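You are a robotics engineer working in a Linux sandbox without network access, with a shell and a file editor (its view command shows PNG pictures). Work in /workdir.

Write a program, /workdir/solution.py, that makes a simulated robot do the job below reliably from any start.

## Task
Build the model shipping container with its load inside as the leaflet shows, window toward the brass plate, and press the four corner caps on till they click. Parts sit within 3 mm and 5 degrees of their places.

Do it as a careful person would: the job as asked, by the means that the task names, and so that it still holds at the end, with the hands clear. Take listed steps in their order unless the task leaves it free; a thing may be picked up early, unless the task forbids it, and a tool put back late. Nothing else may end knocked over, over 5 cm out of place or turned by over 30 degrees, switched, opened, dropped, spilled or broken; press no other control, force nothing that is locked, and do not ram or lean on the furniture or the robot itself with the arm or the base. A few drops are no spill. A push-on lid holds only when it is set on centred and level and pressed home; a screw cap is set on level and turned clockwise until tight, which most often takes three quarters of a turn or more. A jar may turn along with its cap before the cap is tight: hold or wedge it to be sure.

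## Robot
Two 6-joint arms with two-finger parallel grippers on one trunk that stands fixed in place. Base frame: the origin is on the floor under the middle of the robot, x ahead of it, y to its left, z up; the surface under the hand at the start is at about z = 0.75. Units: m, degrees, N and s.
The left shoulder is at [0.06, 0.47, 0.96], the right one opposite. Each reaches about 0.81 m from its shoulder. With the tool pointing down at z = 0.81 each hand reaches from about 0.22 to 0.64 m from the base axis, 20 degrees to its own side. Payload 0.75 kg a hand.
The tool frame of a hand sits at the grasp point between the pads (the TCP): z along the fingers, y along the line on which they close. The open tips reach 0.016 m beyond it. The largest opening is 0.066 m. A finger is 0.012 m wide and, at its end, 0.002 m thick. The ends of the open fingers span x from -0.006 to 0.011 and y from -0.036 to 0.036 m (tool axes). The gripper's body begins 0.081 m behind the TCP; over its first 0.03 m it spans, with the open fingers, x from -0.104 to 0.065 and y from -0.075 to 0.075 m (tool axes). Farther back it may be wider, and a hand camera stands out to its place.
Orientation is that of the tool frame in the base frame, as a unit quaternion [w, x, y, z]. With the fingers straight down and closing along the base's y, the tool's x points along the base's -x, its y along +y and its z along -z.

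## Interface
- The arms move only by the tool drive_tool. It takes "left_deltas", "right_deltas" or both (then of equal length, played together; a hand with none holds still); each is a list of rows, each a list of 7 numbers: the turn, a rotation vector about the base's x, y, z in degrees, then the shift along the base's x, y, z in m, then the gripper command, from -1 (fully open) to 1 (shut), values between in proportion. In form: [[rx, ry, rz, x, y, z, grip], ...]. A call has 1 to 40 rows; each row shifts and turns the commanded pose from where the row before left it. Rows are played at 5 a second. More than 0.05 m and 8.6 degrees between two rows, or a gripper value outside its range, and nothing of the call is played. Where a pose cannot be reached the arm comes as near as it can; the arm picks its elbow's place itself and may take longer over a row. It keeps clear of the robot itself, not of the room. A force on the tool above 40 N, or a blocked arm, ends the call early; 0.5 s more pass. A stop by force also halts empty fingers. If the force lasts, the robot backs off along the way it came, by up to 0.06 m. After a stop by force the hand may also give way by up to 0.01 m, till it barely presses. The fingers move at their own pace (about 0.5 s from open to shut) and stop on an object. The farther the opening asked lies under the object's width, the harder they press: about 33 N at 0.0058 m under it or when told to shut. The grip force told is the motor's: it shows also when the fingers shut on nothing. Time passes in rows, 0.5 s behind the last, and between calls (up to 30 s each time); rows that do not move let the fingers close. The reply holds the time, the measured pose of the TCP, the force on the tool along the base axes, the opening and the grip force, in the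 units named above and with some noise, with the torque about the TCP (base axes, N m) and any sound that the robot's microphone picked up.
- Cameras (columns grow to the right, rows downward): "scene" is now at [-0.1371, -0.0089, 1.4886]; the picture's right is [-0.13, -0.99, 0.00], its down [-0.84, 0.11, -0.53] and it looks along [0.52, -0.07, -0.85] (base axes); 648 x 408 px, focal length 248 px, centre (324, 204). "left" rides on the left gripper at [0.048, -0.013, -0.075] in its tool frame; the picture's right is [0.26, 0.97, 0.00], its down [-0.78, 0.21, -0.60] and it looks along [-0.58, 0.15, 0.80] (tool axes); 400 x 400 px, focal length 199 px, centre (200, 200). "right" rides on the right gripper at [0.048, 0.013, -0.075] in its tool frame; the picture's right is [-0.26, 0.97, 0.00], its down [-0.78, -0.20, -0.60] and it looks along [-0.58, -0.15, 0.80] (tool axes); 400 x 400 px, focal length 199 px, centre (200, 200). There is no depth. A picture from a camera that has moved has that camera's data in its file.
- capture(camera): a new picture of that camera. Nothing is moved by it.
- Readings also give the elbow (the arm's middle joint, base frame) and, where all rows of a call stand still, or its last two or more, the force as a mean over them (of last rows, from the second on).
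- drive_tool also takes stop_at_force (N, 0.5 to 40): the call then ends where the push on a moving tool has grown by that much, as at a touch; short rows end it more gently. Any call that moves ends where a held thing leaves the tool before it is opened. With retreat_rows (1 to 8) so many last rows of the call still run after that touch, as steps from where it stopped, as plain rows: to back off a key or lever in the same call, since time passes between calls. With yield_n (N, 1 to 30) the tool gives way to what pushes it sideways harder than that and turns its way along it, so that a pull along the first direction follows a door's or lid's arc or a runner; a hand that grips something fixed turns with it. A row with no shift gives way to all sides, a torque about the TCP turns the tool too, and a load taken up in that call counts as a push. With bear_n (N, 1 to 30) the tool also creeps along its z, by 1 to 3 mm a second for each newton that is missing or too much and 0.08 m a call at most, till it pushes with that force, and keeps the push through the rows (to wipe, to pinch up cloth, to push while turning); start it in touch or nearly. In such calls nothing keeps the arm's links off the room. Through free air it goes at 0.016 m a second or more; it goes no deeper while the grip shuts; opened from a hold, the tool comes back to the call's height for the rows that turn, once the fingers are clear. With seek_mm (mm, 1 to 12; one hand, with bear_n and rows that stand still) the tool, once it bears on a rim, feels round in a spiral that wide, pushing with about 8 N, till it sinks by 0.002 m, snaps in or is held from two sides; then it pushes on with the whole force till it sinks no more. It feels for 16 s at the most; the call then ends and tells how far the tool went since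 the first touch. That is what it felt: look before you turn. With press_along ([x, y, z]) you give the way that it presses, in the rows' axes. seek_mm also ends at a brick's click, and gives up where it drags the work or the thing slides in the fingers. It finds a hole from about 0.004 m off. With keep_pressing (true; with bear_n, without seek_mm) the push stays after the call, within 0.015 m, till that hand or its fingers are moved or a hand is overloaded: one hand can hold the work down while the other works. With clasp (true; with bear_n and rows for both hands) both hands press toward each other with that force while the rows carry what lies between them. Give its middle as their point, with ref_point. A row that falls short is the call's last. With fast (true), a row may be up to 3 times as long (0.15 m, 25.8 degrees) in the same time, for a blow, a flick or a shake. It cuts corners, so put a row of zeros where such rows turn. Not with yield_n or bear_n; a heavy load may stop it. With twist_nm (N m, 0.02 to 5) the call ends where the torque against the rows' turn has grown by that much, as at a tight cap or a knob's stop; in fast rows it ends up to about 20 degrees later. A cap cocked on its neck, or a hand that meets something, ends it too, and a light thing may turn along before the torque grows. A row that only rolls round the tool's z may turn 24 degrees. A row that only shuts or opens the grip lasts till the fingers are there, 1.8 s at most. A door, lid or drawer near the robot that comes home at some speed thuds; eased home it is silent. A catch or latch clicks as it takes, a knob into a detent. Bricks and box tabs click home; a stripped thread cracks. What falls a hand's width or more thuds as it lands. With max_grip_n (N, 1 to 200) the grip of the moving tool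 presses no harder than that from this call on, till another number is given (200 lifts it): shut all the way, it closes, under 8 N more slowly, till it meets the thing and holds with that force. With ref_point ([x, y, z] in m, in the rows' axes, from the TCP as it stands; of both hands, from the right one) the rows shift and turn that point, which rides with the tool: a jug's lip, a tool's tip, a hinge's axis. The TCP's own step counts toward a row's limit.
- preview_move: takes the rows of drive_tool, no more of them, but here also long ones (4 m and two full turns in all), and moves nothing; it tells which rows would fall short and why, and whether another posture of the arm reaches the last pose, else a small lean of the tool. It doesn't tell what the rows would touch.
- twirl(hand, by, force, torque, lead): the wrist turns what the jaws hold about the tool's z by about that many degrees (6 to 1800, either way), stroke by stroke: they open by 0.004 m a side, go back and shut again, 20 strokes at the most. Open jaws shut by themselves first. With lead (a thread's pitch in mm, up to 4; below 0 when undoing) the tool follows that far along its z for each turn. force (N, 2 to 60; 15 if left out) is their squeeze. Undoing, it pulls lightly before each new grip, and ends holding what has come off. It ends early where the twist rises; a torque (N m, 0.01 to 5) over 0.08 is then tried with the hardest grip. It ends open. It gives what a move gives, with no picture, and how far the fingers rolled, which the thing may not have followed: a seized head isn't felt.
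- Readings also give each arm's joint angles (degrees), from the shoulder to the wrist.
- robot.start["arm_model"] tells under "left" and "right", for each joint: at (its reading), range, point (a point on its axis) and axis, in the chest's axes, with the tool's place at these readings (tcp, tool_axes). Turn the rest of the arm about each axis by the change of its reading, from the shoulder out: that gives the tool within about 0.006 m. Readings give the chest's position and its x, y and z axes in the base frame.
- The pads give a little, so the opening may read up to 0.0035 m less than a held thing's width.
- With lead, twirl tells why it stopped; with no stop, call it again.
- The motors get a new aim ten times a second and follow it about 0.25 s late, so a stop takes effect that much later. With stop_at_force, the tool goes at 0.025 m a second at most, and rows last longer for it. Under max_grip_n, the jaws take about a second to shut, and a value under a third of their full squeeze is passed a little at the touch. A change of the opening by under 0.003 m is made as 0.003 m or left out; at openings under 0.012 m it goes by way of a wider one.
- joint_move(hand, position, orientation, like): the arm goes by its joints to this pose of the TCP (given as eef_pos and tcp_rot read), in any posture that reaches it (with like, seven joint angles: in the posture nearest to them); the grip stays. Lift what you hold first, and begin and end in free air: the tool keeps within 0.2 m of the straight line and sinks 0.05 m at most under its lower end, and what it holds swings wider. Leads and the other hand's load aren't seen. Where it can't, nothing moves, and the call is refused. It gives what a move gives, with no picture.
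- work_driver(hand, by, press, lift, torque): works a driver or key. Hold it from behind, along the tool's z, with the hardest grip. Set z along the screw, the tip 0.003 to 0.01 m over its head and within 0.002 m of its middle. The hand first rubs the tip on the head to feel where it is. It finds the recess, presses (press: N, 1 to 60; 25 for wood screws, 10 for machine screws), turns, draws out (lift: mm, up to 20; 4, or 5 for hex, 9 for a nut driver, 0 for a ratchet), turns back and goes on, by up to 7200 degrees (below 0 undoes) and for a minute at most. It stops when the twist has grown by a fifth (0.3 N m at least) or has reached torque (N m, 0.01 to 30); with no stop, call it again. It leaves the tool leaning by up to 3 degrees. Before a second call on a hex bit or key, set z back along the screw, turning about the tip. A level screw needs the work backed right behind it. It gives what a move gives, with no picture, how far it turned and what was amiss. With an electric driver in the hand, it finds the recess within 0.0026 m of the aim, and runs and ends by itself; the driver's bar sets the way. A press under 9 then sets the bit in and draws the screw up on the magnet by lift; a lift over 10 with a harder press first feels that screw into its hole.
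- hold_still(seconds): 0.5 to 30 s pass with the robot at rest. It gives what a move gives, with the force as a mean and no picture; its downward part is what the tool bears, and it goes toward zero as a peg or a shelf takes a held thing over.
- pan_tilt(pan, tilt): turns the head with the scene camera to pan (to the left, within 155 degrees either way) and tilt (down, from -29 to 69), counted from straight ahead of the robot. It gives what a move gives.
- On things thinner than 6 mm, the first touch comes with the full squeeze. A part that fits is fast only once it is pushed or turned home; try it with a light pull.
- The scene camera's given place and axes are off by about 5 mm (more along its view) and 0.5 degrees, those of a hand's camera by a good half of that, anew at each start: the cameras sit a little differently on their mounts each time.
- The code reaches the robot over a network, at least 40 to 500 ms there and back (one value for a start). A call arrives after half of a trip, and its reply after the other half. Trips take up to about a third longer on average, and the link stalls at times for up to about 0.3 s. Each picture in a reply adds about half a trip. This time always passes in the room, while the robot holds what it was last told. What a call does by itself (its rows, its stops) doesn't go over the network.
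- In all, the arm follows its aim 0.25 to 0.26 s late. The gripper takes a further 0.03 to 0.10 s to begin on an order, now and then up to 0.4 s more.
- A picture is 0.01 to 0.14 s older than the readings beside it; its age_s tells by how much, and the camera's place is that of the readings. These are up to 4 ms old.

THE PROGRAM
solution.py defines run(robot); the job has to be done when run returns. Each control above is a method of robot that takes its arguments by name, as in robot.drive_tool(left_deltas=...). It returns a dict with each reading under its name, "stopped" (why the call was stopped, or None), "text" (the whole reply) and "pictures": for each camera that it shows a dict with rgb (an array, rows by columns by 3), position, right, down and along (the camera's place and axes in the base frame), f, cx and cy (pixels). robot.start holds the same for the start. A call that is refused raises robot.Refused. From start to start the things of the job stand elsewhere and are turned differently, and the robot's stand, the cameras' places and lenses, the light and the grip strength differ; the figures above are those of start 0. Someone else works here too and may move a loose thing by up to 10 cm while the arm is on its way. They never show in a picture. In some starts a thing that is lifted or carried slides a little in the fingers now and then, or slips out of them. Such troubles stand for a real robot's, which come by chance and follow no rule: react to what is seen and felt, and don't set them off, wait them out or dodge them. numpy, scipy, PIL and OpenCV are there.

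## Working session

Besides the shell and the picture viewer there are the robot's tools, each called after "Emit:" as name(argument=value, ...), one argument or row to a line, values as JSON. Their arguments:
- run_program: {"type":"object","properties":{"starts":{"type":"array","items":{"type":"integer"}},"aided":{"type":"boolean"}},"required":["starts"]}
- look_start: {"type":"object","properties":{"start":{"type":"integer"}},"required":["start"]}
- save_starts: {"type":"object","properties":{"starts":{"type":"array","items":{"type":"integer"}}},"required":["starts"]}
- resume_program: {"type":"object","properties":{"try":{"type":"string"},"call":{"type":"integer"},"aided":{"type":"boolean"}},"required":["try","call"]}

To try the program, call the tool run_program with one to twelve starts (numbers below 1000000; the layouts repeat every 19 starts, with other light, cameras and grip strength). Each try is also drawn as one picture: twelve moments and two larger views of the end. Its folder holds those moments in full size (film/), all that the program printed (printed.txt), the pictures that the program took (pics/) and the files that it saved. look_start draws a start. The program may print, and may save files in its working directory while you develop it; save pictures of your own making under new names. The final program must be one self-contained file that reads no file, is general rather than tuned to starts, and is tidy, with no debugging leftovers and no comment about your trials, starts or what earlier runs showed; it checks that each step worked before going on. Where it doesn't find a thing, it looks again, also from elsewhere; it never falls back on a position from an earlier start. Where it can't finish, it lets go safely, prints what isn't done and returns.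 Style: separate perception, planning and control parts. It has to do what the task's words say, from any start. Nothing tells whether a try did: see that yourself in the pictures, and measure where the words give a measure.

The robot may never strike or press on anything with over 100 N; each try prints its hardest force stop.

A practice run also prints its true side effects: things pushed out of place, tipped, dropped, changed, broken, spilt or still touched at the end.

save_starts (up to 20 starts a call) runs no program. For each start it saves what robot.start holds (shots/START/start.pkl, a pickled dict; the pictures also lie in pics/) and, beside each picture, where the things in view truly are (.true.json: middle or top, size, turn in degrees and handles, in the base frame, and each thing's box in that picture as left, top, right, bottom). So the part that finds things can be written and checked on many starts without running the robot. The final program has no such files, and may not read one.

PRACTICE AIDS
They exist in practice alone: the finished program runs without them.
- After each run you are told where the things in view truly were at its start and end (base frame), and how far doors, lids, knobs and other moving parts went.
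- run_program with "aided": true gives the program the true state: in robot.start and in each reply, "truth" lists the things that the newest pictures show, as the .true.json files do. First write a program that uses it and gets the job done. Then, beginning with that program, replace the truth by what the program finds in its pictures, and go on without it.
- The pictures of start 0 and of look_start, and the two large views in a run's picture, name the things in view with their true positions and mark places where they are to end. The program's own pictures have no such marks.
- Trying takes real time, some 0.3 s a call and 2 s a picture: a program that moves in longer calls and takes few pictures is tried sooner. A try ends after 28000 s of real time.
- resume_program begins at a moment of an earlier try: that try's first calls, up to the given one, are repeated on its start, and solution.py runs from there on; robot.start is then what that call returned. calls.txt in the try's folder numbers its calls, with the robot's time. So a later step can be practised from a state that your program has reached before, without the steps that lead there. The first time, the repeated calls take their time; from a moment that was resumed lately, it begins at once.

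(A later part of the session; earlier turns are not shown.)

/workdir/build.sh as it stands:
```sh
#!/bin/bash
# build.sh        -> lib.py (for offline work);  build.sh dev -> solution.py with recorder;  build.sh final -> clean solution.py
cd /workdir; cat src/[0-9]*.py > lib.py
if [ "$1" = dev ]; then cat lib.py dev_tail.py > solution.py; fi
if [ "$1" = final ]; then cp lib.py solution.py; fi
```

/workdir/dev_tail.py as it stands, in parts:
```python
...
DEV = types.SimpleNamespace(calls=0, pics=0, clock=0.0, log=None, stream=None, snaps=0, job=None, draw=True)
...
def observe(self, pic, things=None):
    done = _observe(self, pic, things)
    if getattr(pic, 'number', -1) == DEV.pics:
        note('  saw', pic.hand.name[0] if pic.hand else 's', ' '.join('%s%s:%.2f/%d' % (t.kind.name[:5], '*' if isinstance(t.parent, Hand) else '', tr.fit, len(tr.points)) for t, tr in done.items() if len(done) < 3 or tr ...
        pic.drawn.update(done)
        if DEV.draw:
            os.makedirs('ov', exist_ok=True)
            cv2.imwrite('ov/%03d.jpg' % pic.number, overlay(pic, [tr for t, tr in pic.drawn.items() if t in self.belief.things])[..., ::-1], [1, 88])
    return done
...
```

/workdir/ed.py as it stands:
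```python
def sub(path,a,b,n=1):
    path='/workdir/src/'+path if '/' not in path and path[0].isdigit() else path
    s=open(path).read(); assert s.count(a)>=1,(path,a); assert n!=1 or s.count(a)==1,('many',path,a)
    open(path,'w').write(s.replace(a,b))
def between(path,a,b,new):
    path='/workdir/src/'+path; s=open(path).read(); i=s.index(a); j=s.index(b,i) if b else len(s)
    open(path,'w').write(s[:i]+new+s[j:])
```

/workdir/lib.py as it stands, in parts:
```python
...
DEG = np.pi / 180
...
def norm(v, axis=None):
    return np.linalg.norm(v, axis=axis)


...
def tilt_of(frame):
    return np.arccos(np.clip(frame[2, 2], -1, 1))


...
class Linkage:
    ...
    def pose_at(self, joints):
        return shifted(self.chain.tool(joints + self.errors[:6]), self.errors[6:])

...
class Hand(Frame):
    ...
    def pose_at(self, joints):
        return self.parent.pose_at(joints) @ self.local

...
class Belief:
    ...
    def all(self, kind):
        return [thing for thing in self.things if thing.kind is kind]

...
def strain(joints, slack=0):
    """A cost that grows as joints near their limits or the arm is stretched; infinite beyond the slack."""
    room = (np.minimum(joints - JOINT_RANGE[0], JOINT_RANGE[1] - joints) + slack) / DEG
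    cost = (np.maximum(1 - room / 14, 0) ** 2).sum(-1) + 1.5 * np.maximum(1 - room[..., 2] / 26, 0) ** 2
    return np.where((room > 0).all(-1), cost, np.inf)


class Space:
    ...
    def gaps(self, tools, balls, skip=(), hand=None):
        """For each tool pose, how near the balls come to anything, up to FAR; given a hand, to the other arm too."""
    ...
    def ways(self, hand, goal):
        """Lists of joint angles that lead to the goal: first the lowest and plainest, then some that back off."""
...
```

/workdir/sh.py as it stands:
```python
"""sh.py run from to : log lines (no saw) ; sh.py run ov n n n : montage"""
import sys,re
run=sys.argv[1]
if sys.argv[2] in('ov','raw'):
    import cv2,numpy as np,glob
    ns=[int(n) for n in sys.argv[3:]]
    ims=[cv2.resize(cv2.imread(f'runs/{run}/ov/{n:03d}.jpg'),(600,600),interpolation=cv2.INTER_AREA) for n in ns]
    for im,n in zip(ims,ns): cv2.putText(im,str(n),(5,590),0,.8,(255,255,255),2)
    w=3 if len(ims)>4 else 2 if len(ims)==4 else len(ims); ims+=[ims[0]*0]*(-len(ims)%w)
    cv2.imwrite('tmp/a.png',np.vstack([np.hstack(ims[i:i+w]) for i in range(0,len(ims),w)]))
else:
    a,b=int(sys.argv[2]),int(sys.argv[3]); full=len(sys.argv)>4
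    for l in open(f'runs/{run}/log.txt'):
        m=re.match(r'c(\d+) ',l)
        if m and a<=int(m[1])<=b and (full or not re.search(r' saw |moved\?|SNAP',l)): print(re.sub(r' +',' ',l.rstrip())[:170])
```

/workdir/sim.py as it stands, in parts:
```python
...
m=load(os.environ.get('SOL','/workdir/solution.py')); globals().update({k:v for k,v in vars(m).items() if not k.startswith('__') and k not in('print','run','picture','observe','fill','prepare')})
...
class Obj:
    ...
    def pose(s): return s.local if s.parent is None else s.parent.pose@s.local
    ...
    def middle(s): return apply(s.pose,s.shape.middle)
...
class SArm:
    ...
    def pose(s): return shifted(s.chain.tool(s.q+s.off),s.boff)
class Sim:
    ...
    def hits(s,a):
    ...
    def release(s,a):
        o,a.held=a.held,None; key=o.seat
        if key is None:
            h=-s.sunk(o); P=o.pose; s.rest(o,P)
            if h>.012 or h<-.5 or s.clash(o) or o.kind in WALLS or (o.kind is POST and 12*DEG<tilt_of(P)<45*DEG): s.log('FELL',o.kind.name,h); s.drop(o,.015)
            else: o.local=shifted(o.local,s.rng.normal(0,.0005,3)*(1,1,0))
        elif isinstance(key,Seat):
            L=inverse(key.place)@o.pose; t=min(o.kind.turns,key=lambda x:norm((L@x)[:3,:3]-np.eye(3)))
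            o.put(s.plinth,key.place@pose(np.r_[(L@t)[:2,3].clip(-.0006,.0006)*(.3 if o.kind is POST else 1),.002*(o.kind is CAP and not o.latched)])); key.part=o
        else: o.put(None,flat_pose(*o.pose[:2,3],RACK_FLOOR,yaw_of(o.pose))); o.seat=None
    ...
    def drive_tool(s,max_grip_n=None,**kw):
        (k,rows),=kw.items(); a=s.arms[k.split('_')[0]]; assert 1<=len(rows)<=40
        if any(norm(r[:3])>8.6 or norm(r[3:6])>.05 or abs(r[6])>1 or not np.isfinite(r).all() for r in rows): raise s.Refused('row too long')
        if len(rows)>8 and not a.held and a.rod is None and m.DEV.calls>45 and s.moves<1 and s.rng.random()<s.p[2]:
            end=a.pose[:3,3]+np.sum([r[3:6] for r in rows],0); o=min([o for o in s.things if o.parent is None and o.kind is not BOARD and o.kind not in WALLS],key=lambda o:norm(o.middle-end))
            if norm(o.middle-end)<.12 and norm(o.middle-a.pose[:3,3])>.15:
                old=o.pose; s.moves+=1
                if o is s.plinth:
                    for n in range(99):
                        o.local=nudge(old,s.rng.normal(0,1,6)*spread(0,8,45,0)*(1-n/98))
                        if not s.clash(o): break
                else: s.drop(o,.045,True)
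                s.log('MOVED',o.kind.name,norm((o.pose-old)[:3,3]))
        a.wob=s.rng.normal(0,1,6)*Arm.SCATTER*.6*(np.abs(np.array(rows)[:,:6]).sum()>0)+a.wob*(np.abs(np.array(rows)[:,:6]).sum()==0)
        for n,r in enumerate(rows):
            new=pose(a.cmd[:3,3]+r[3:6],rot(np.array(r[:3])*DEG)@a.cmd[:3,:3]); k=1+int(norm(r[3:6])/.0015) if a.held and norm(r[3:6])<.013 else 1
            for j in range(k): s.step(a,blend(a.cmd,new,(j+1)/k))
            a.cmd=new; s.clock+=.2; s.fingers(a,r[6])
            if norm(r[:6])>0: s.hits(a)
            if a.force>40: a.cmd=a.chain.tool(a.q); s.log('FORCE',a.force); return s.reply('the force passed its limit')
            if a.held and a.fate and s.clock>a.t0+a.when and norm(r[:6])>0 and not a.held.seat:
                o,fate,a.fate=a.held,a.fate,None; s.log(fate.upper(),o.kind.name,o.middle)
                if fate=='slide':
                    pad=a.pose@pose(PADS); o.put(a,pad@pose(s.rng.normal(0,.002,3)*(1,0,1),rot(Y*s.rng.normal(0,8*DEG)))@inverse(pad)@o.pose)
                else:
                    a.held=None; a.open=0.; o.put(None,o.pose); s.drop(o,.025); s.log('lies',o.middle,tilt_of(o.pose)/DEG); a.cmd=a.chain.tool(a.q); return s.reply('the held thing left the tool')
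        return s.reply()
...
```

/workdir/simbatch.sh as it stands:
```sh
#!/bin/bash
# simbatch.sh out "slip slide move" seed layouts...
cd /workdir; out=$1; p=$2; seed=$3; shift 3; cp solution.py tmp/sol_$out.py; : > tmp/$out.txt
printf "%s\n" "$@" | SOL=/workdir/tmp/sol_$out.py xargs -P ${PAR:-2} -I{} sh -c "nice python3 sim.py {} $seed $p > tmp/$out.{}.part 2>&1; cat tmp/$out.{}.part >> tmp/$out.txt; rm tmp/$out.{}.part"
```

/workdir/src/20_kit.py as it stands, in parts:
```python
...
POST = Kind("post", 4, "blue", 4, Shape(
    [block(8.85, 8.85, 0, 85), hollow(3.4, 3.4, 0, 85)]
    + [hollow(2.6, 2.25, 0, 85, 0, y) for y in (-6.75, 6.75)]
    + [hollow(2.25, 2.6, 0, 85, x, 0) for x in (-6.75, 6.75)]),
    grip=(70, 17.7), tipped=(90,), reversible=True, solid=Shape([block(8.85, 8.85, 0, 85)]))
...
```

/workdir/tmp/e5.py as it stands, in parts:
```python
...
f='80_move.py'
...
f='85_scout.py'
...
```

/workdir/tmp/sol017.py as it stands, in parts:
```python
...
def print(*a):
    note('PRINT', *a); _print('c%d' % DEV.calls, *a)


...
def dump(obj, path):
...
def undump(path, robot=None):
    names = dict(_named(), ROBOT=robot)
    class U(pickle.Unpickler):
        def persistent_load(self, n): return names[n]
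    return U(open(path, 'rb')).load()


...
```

View /workdir/tmp/a.png

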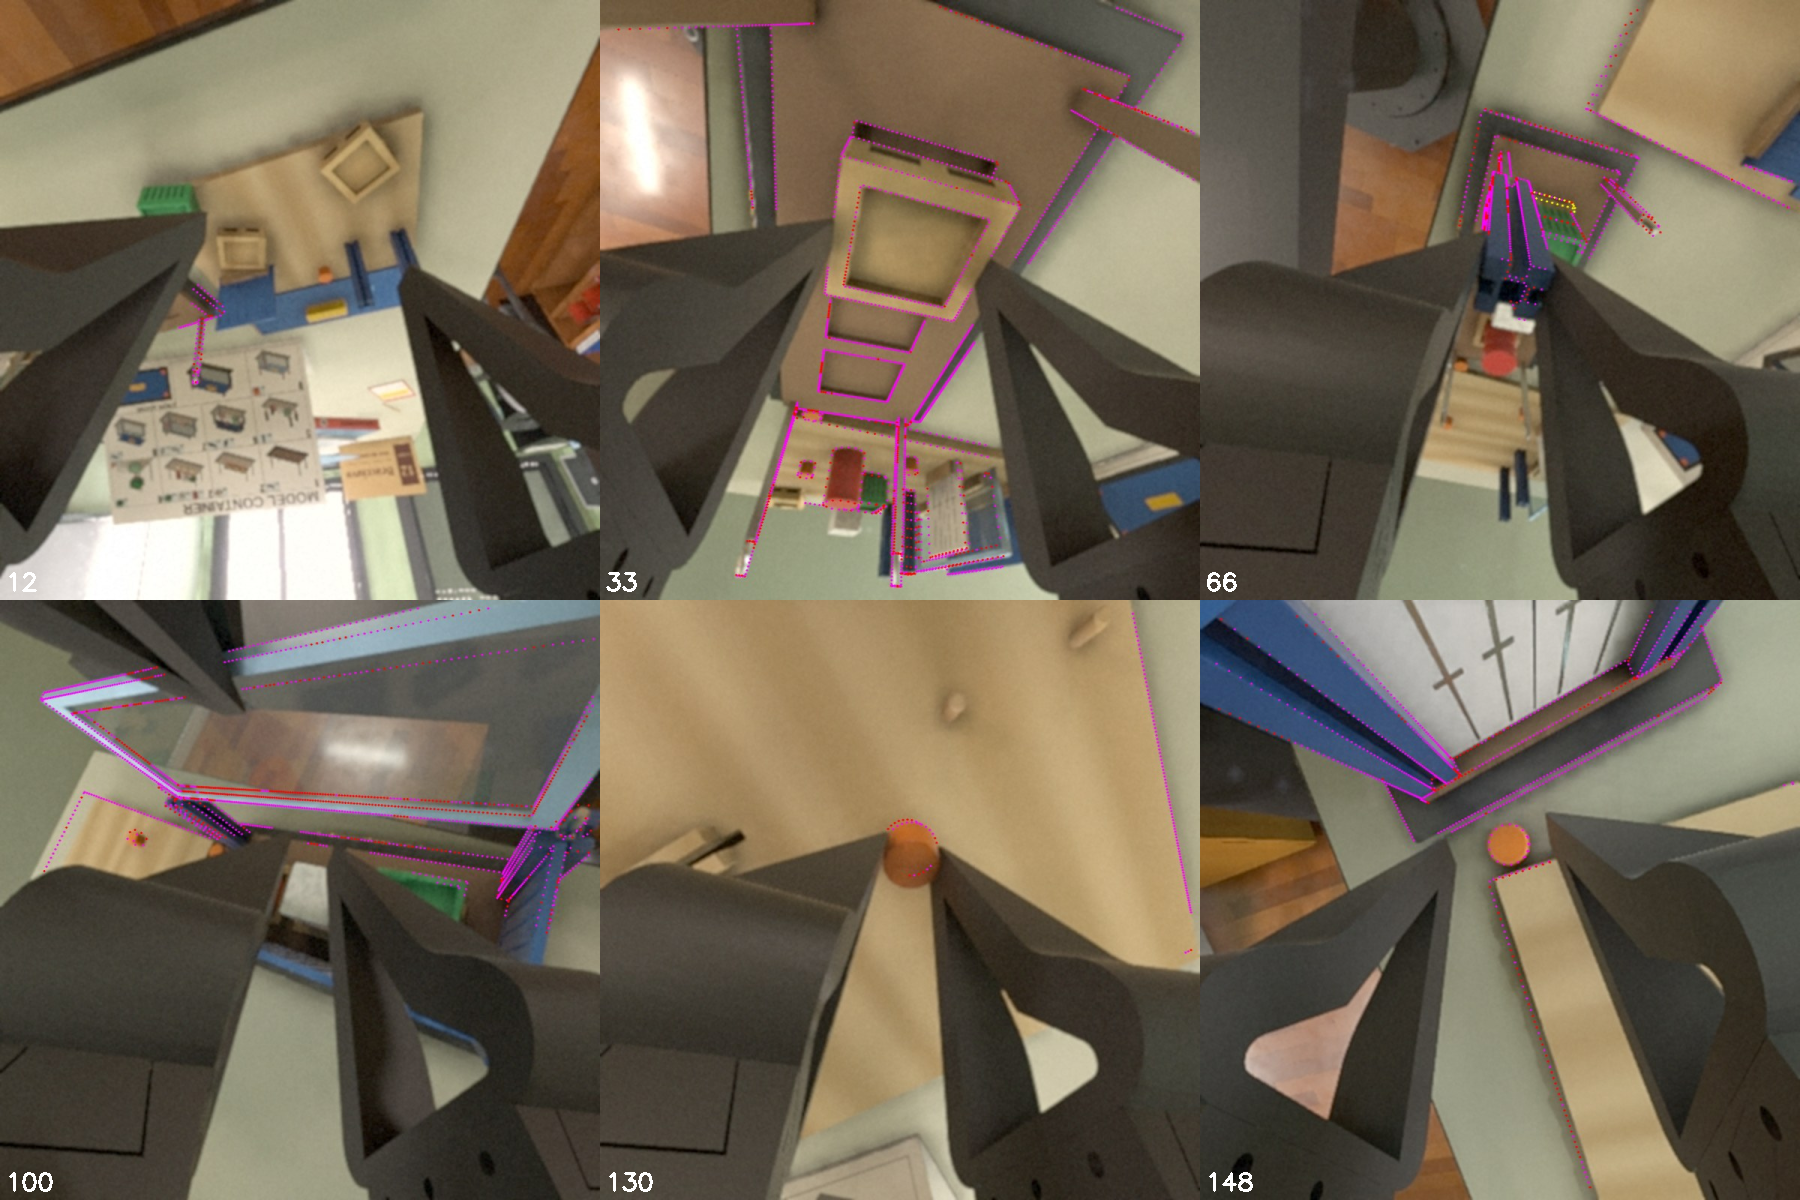

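```bash
cd /workdir && python3 - <<'EOF'
import sys; sys.path.insert(0,'/workdir')
from ed import *
sub('dev_tail.py',"if getattr(pic, 'number', -1) == DEV.pics:","if getattr(pic, 'number', -9) >= DEV.pics - 1:")
sub('sim.py',"o,a.held=a.held,None; key=o.seat","o,a.held=a.held,None; key=o.seat; a.soft=m.DEV.calls+1")
sub('sim.py',"if norm(r[:6])>0: s.hits(a)","if norm(r[:6])>0 and not(getattr(a,'soft',0)>=m.DEV.calls and n<2): s.hits(a)")
EOF
./build.sh dev; time timeout 575 ./simbatch.sh A "0.06 0.1 0.1" 1 3 14 15 18 7 5; cat tmp/A.txt
```

```text
== s3_1 FAILED 10 left (post) calls 656 pics 236 clock 1602.2 cpu 97
   c107 MOVED post 0.088
   c352 Trouble: the way is not free.
   c353 HIT left hand/arm 6.7 mm
   c353 HIT left hand/arm 14.8 mm
   c385 SLIDE bin [ 0.383 -0.421  0.779]
   c655 A post is nowhere to be seen.
   c656 Not done: post, short wall, long wall, window, door, roof, cap, cap, cap, cap.
== s14_1 FAILED 1 left (cap) calls 856 pics 241 clock 2160.1 cpu 131
   c184 SLIDE pallet [ 0.41  -0.189  0.782]
   c229 MOVED bin 0.091
   c276 SLIP marble block [0.66 0.35 0.8 ]
   c276 lies [0.607 0.319 0.784] 90.000
   c277 Trouble: the left arm was stopped (the held thing left the tool).
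   c332 SLIDE marble block [0.61 0.32 0.81]
   c384 SLIDE bin [0.363 0.11  0.791]
   c412 SLIDE post [ 0.49 -0.28  0.86]
   c490 SLIDE post [ 0.52 -0.11  0.94]
   c753 HIT right hand/roof 3.0 mm
   c800 HIT right hand/roof 3.4 mm
   c830 HIT left hand/plinth 3.2 mm
   c830 HIT left hand/roof 2.9 mm
   c830 HIT left hand/post 1.6 mm
   c833 HIT left hand/long wall 1.7 mm
   c834 Trouble: the cap does not click.
   c851 HIT left hand/plinth 3.1 mm
   c851 HIT left hand/roof 1.7 mm
   c852 HIT left hand/plinth 4.0 mm
   c852 HIT left hand/roof 3.4 mm
   c852 HIT left hand/post 5.2 mm
   c852 HIT left hand/long wall 2.4 mm
== s15_1 OK calls 836 pics 255 clock 2136.3 cpu 180
   c209 SLIDE pallet [ 0.462 -0.248  0.794]
   c313 SLIDE marble block [ 0.44 -0.43  0.81]
   c334 MOVED drum 0.085
   c383 SLIP bin [ 0.47 -0.24  0.91]
   c383 lies [ 0.467 -0.28   0.778] 0.000
   c384 Trouble: the right arm was stopped (the held thing left the tool).
   c737 HIT right hand/roof 3.1 mm
== s18_1 FAILED 1 left (cap) calls 772 pics 237 clock 1933.8 cpu 158
   c266 MOVED bin 0.042
   c301 Trouble: the bin does not sit right.
   c411 SLIDE post [0.41 0.31 0.83]
   c434 SLIDE post [ 0.46 -0.5   0.81]
   c701 SLIDE cap [ 0.316 -0.322  0.781]
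   c739 Trying again, as the cap has slid in the fingers.
== s7_1 FAILED 1 left (cap) calls 733 pics 210 clock 1849.1 cpu 171
   c152 MOVED post 0.091
   c706 HIT right hand/roof 3.1 mm
   c706 HIT right hand/post 3.4 mm
   c707 HIT right hand/door 1.7 mm
   c708 HIT right hand/roof 3.5 mm
   c708 HIT right hand/post 2.3 mm
   c708 HIT right hand/door 2.0 mm
   c709 HIT right hand/plinth 1.6 mm
   c710 Trouble: the cap does not click.
   c728 HIT right hand/plinth 3.3 mm
   c728 HIT right hand/roof 2.7 mm
   c728 HIT right hand/post 5.4 mm
   c728 HIT right hand/door 1.6 mm
== s5_1 FAILED 1 left (cap) calls 774 pics 222 clock 1965.0 cpu 168
   c140 MOVED post 0.029
   c208 SLIDE pallet [ 0.35 -0.04  0.88]
   c678 SLIP cap [ 0.44 -0.18  0.9 ]
   c678 lies [ 0.426 -0.205  0.758] 90.000
   c679 Trouble: the right arm was stopped (the held thing left the tool).
   c758 SLIDE cap [ 0.405 -0.63   0.771]
real	7m43.039s
user	14m56.312s
sys	0m9.784s
```

```bash
cd /workdir && for r in "s7_1 680 733" "s18_1 690 772" "s5_1 676 774" "s14_1 802 835"; do echo "#### $r"; python3 sh.py $r | grep -v "settled\|press \|lower \|follow" | cut -c1-140; done
```

```text
#### s7_1 680 733
c680 p200 t1724 shut 16.100
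c685 p202 t1738 lined up cap 2 [-0.35 0.15 -0.13 0.3 -1.52 -1.54]
c694 p204 t1754 dip cap [-0.35 -0.04 0.36 -0.88 -0.77 -5.48]
c706 p205 t1777 SIM HIT right hand/roof 3.1 mm
c706 p205 t1777 SIM HIT right hand/post 3.4 mm
c707 p205 t1779 SIM HIT right hand/door 1.7 mm
c708 p205 t1782 SIM HIT right hand/roof 3.5 mm
c708 p205 t1782 SIM HIT right hand/post 2.3 mm
c708 p205 t1782 SIM HIT right hand/door 2.0 mm
c709 p205 t1784 SIM HIT right hand/plinth 1.6 mm
c710 p205 t1789 PRINT Trouble: the cap does not click.
c719 p209 t1814 found cap 1.138 0.968 [ 0.48 -0.05 0.87] 0.005
c719 p209 t1814 plan direct 1.452
c728 p210 t1832 SIM HIT right hand/plinth 3.3 mm
c728 p210 t1832 SIM HIT right hand/roof 2.7 mm
c728 p210 t1832 SIM HIT right hand/post 5.4 mm
c728 p210 t1832 SIM HIT right hand/door 1.6 mm
c732 p210 t1844 seat cap [ 0.01 -0.04 5.01 1.3 0.77 -0.03] -0.021
c733 p210 t1849 PRINT The container is built.
#### s18_1 690 772
c691 p216 t1735 REPLY drive_tool None heard: snap
c693 p216 t1740 === FILL cap [ 0.113 -0.043 0.112] plinth [ 0.35 -0.09 -1.45]
c693 p216 t1740 plan direct 0.626
c693 p216 t1740 move cap right [ 0.316 -0.322 0.769] 0.035 True
c700 p217 t1758 shut 16.200
c701 p217 t1758 SIM SLIDE cap [ 0.316 -0.322 0.781]
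c705 p219 t1770 lined up cap 2 [ 1.21 1.38 -0.24 0.71 -0.42 1.65]
c709 p221 t1777 dip cap [-0.78 -0.78 -0.18 1.12 -0.89 -5.27]
c714 p221 t1788 REPLY drive_tool None heard: snap
c716 p221 t1793 === FILL cap [0.113 0.043 0.112] plinth [ 0.35 -0.09 -1.45]
c723 p224 t1817 found cap 1.074 0.924 [ 0.418 -0.546 0.758] 89.993
c723 p224 t1817 plan direct 4.087
c723 p224 t1817 move cap right [ 0.418 -0.546 0.758] 89.993 True
c729 p225 t1831 shut 16.100
c734 p227 t1848 lined up cap 2 [ 0.098 0.169 0.113 -0.301 -0.068 -0.026]
c739 p229 t1856 PRINT Trying again, as the cap has slid in the fingers.
c746 p232 t1876 lined up cap 2 [-1.11 -0.87 0.11 -0.21 -0.19 -0.4 ]
c751 p234 t1884 dip cap [-0.12 0. 0.03 0.64 0.06 -1.81]
c752 p234 t1886 dip cap [-0.2 -0.18 0.03 0.93 0.22 -2.19]
c752 p234 t1886 miss cap 1
c757 p236 t1894 dip cap [-0.13 0.29 0.08 0.23 -0.28 -2.26]
c769 p237 t1919 REPLY drive_tool None heard: snap
c772 p237 t1934 PRINT The container is built.
#### s5_1 676 774
c676 p198 t1698 shut 16.200
c678 p198 t1701 SIM SLIP cap [ 0.44 -0.18 0.9 ]
c678 p198 t1701 SIM lies [ 0.426 -0.205 0.758] 90.000
c678 p198 t1705 REPLY drive_tool the held thing left the tool
c679 p198 t1708 PRINT Trouble: the right arm was stopped (the held thing left the tool).
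c689 p202 t1728 found cap 1.026 0.892 [ 0.426 -0.205 0.758] 90.013
c695 p205 t1749 found cap 1.121 0.943 [ 0.426 -0.205 0.758] 90.008
c702 p208 t1772 found cap 1.181 0.956 [ 0.414 -0.28 0.757] 179.992
c702 p208 t1772 plan direct 6.374
c702 p208 t1772 move cap right [ 0.426 -0.205 0.758] 90.009 True
c709 p209 t1790 shut 16.100
c714 p211 t1805 lined up cap 2 [ 0.12 0.35 -0.074 -0.096 0.129 -0.09 ]
c718 p213 t1812 dip cap [-0.49 0.39 -0.15 -0.48 -1.05 -3.55]
c732 p214 t1842 REPLY drive_tool None heard: snap
c733 p214 t1845 === FILL cap [0.113 0.043 0.112] plinth [ 0.343 -0.064 -0.381]
c733 p214 t1845 plan by a stopover 23.491 inf [[-0. -1. 0. ] [ 0.41 -0.62 0.76]]
c733 p214 t1845 move cap right [ 0.414 -0.28 0.757] 179.992 False
c743 p215 t1875 shut 16.100
c747 p216 t1888 lined up cap 1 [-0.045 -0.06 -0.038 0.363 -0.278 -0.008]
c750 p216 t1896 plan by a stopover 11.359 inf [[-0. -0.22 0.98] [ 0.41 -0.63 0.75]]
c750 p216 t1896 move cap right [ 0.405 -0.63 0.757] 90.020 False
c752 p217 t1902 plan direct 4.306
c752 p217 t1902 move cap right [ 0.406 -0.631 0.758] 89.997 True
c757 p218 t1918 shut 16.100
c758 p218 t1918 SIM SLIDE cap [ 0.405 -0.63 0.771]
c763 p220 t1936 lined up cap 2 [ 1.38 1.28 0.1 -1.15 1.24 1.66]
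c767 p222 t1943 dip cap [-0.75 -0.01 -0.09 -0.19 -0.87 -5.56]
c770 p222 t1950 REPLY drive_tool None heard: snap
c774 p222 t1965 PRINT The container is built.
#### s14_1 802 835
c807 p231 t2042 shut 16.100
c812 p233 t2054 lined up cap 2 [-0.085 -0.431 -0.297 0.72 -0.085 0.416]
c817 p235 t2063 dip cap [ 0.38 0.37 -0.02 -0.73 0.72 -4.76]
c830 p236 t2088 SIM HIT left hand/plinth 3.2 mm
c830 p236 t2088 SIM HIT left hand/roof 2.9 mm
c830 p236 t2088 SIM HIT left hand/post 1.6 mm
c833 p236 t2095 SIM HIT left hand/long wall 1.7 mm
c834 p236 t2101 PRINT Trouble: the cap does not click.
```

```bash
cd /workdir && python3 sh.py s3_1 325 356 | grep -v "settled\|press \|lower " | cut -c1-140;  python3 sh.py s3_1 0 700 | grep "post" | grep -v "follow\|lower\|dip" | cut -c1-140
```

```text
c326 p129 t791 seat pallet [ 0.06 -0.368 -0.07 0.48 -0.145 -0.13 ] 0.056
c326 p129 t791 === FILL pallet [0. 0. 0.018] plinth [ 0.33 -0.13 -1.36]
c326 p129 t791 plan direct 2.640
c326 p129 t791 move pallet left [0.349 0.26 0.77 ] 0.114 True
c333 p130 t813 shut 49.300
c338 p132 t827 follow pallet 2 [1.98 0.96] [1.88 0.96]
c338 p132 t827 lined up pallet 2 [-0.069 -0.149 -0.004 0.097 0.484 0.553]
c346 p134 t839 follow pallet 2 [1.96 0.94] [1.86 0.94]
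c347 p134 t842 dip pallet [-0.1 0.35 -0.05 -1.39 -0.28 -5.07]
c352 p136 t850 seat pallet [ 0.133 0.071 0.088 0.435 -0.554 0.108] 0.197
c352 p136 t850 === FILL pallet [0.064 0. 0.018] plinth [ 0.33 -0.13 -1.36]
c352 p136 t850 plan direct 0.704
c352 p136 t850 move pallet right [ 0.4 -0.344 0.77 ] 0.057 True
c352 p136 t850 PRINT Trouble: the way is not free.
c353 p136 t850 SIM HIT left hand/arm 6.7 mm
c353 p136 t850 SIM HIT left hand/arm 14.8 mm
c355 p137 t860 plan direct 1.164
c355 p137 t860 move pallet right [ 0.4 -0.344 0.77 ] 0.057 True
c49 p23 t115 found post 0.682 0.731 [ 0.46 -0.47 0.8 ] 0.084
c49 p23 t115 found post 0.678 0.702 [ 0.46 -0.54 0.8 ] 0.076
c49 p23 t115 found post 0.666 0.630 [0.41 0.26 0.8 ] 0.018
c49 p23 t115 found post 0.617 0.594 [0.41 0.21 0.8 ] 0.035
c55 p26 t130 found post 0.808 0.789 [ 0.46 -0.47 0.8 ] 0.063
c61 p29 t146 found post 0.754 0.697 [ 0.46 -0.54 0.8 ] 0.040
c69 p32 t171 found post 0.707 0.706 [0.41 0.26 0.8 ] 0.201
c75 p35 t187 found post 0.617 0.665 [0.41 0.26 0.8 ] 0.013
c81 p38 t204 found post 0.738 0.686 [0.41 0.26 0.8 ] 0.200
c88 p41 t221 found post 0.637 0.649 [0.41 0.26 0.8 ] 0.013
c94 p44 t235 found post 0.720 0.697 [0.41 0.26 0.8 ] 0.081
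c106 p49 t268 found post 0.656 0.853 [0.41 0.26 0.8 ] 0.016
c107 p49 t268 SIM MOVED post 0.088
c174 p82 t424 found post 0.789 0.868 [0.41 0.21 0.8 ] 0.013
c472 p174 t1135 === FILL post [-0.113 -0.043 0.023] plinth [ 0.33 -0.13 -1.36]
c472 p174 t1135 move post left [0.41 0.21 0.8 ] 0.010 True
c484 p177 t1172 lined up post 2 [0.021 0. 0.383 0.133 0.591 0.371]
c496 p180 t1201 seat post [-0.083 0.042 0.027 0.345 0.15 -0.537] -0.518
c496 p180 t1201 === FILL post [-0.113 0.043 0.023] plinth [ 0.33 -0.13 -1.36]
c496 p180 t1201 move post right [ 0.46 -0.47 0.8 ] 0.015 True
c508 p183 t1234 lined up post 2 [ 0.06 0.03 -0.25 -0.25 0.09 1.53]
c538 p188 t1292 seat post [-0.162 0.045 -0.01 -0.025 0.102 -0.615] -0.583
c538 p188 t1292 === FILL post [ 0.113 -0.043 0.023] plinth [ 0.33 -0.13 -1.36]
c538 p188 t1292 move post right [ 0.46 -0.54 0.8 ] 0.016 True
c549 p191 t1320 lined up post 2 [ 0.184 0.049 -0.096 -0.238 -0.349 0.539]
c561 p194 t1349 seat post [-0.51 0.18 0.28 -0.31 -0.22 -0.91] -0.798
c561 p194 t1349 === FILL post [0.113 0.043 0.023] plinth [ 0.33 -0.13 -1.36]
c568 p197 t1363 found post 0.881 0.636 [ 0.571 -0.458 0.759] 78.898
c602 p212 t1462 found post 0.771 0.573 [ 0.574 -0.368 0.796] 11.854
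c622 p221 t1515 found post 0.545 0.716 [ 0.41 -0.23 0.81] 6.835
c635 p227 t1548 found post 0.540 0.733 [ 0.41 -0.23 0.82] 5.145
c655 p236 t1598 PRINT A post is nowhere to be seen.
c656 p236 t1602 PRINT Not done: post, short wall, long wall, window, door, roof, cap, cap, cap, cap.
```

```bash
cd /workdir && cat > simdbg.py <<'EOF'
"""helpers: run the sim up to a call and hand back job and sim"""
import os,sys
os.environ['OMP_NUM_THREADS']='1'
from sim import *
np.set_printoptions(suppress=True,linewidth=220,precision=2)
class Stop(BaseException): pass
def upto(layout,seed,p,call,draw=False):
    d='/workdir/runs/s%d_%d'%(layout,seed); os.system(f'rm -rf {d}; mkdir -p {d}'); os.chdir(d); sim=Sim(layout,seed,*p); m.DEV.draw=draw; m._print=lambda *a:0
    for n in('drive_tool','capture','joint_move','pan_tilt'):
        def wrap(f):
            def g(**k):
                if m.DEV.calls>call: raise Stop()
                return f(**k)
            return g
        setattr(sim,n,wrap(getattr(sim,n)))
    try: m.run(sim)
    except Stop: pass
    os.chdir('/workdir'); return m.DEV.job,sim
EOF
cat > tmp/t1.py <<'EOF'
import sys; sys.path.insert(0,'/workdir')
from simdbg import *
job,sim=upto(3,1,(.06,.1,.1),352,True)
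m.dump(job,'tmp/j352.pkl')
print([(o.middle.round(3),round(tilt_of(o.pose)/DEG)) for o in sim.things if o.kind is POST])
EOF
python3 tmp/t1.py; cat > tmp/t2.py <<'EOF'
import sys; sys.path.insert(0,'/workdir')
from simdbg import *
job=m.undump('tmp/j352.pkl'); B=job.belief; sp=job.scout.space
for h in B.hands.values():
    print(h.name,h.pose[:3,3]*1000,h.pose[:3,2],h.parent.joints/DEG,'gap',sp.gaps(h.pose[None],sp.balls(h),hand=h)*1000)
    balls=sp.balls(h)
    for n,stops in enumerate(sp.ways(h,job.arms[h].home)):
        path=np.vstack([np.linspace(a,b,int(np.abs(b-a)@(50,50,40,20,20,10))+2) for a,b in zip(stops,stops[1:])]); tools=np.array([h.pose_at(j) for j in path]); g=sp.gaps(tools,balls,hand=h)
        if n<21: print('  ',n,np.isfinite(strain(stops[norm(stops-stops[0],1)>0],4*DEG)).all(),round(g.min()*1000),tools[g.argmin(),:3,3],end=';')
    print()
EOF
python3 tmp/t2.py; python3 sh.py s3_1 ov 50 51 52 53 54 55
```

```text
[(array([ 0.46, -0.54,  0.8 ]), 0), (array([0.5 , 0.27, 0.81]), 0), (array([0.41, 0.21, 0.8 ]), 0), (array([ 0.46, -0.47,  0.8 ]), 0)]
left [ 330.57 -130.7   834.62] [ 0.1  -0.47 -0.88] [ 62.81  53.85  51.65  11.3   45.43 -15.72] gap [15.03]
   0 True -21 [ 0.33 -0.13  0.9 ];   1 True -32 [ 0.33 -0.13  0.92];   2 True -31 [ 0.33 -0.13  0.92];   3 True -31 [ 0.33 -0.12  0.92];   4 True -31 [ 0.33 -0.12  0.91];   5 True -31 [ 0.33 -0.12  0.92];   6 False -33 [ 0.33 -0.13  0.92];   7 True -13 [ 0.32 -0.1   0.9 ];   8 True -22 [ 0.33 -0.11  0.92];   9 True -22 [ 0.32 -0.11  0.92];   10 True -22 [ 0.32 -0.1   0.93];   11 True -21 [ 0.32 -0.1   0.93];   12 True -20 [ 0.32 -0.1   0.92];   13 True -19 [ 0.32 -0.1   0.92];   14 True -3 [ 0.33 -0.06  0.83];   15 True -3 [ 0.33 -0.06  0.83];   16 True -3 [ 0.33 -0.06  0.83];   17 True -3 [ 0.33 -0.06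  0.83];   18 True -3 [ 0.33 -0.06  0.83];   19 True -3 [ 0.33 -0.06  0.83];   20 True -3 [ 0.33 -0.06  0.83];
right [ 269.34 -185.96  944.21] [ 0.24  0.24 -0.94] [ 55.95  -8.2  123.84  -8.16  43.79  27.84] gap [30.]
   0 True 17 [ 0.3  -0.22  0.95];   1 True 30 [ 0.27 -0.18  0.99];   2 True 28 [ 0.27 -0.18  0.99];   3 True 26 [ 0.28 -0.18  1.  ];   4 True 24 [ 0.28 -0.18  1.  ];   5 True 20 [ 0.28 -0.17  1.01];   6 True 15 [ 0.28 -0.17  1.02];   7 True 30 [ 0.27 -0.19  0.94];   8 True 30 [ 0.27 -0.19  0.94];   9 True 30 [ 0.27 -0.19  0.94];   10 True 30 [ 0.27 -0.19  0.94];   11 True 30 [ 0.27 -0.19  0.94];   12 True 30 [ 0.27 -0.19  0.94];   13 True 30 [ 0.27 -0.19  0.94];   14 True 30 [ 0.27 -0.19  0.94];   15 True 30 [ 0.27 -0.19  0.94];   16 True 30 [ 0.27 -0.19  0.94];   17 True 30 [ 0.27 -0.19  0.94];   18 True 30 [ 0.27 -0.19  0.94];   19 True 30 [ 0.27 -0.19  0.94];   20 True 30 [ 0.27 -0.19  0.94];
```

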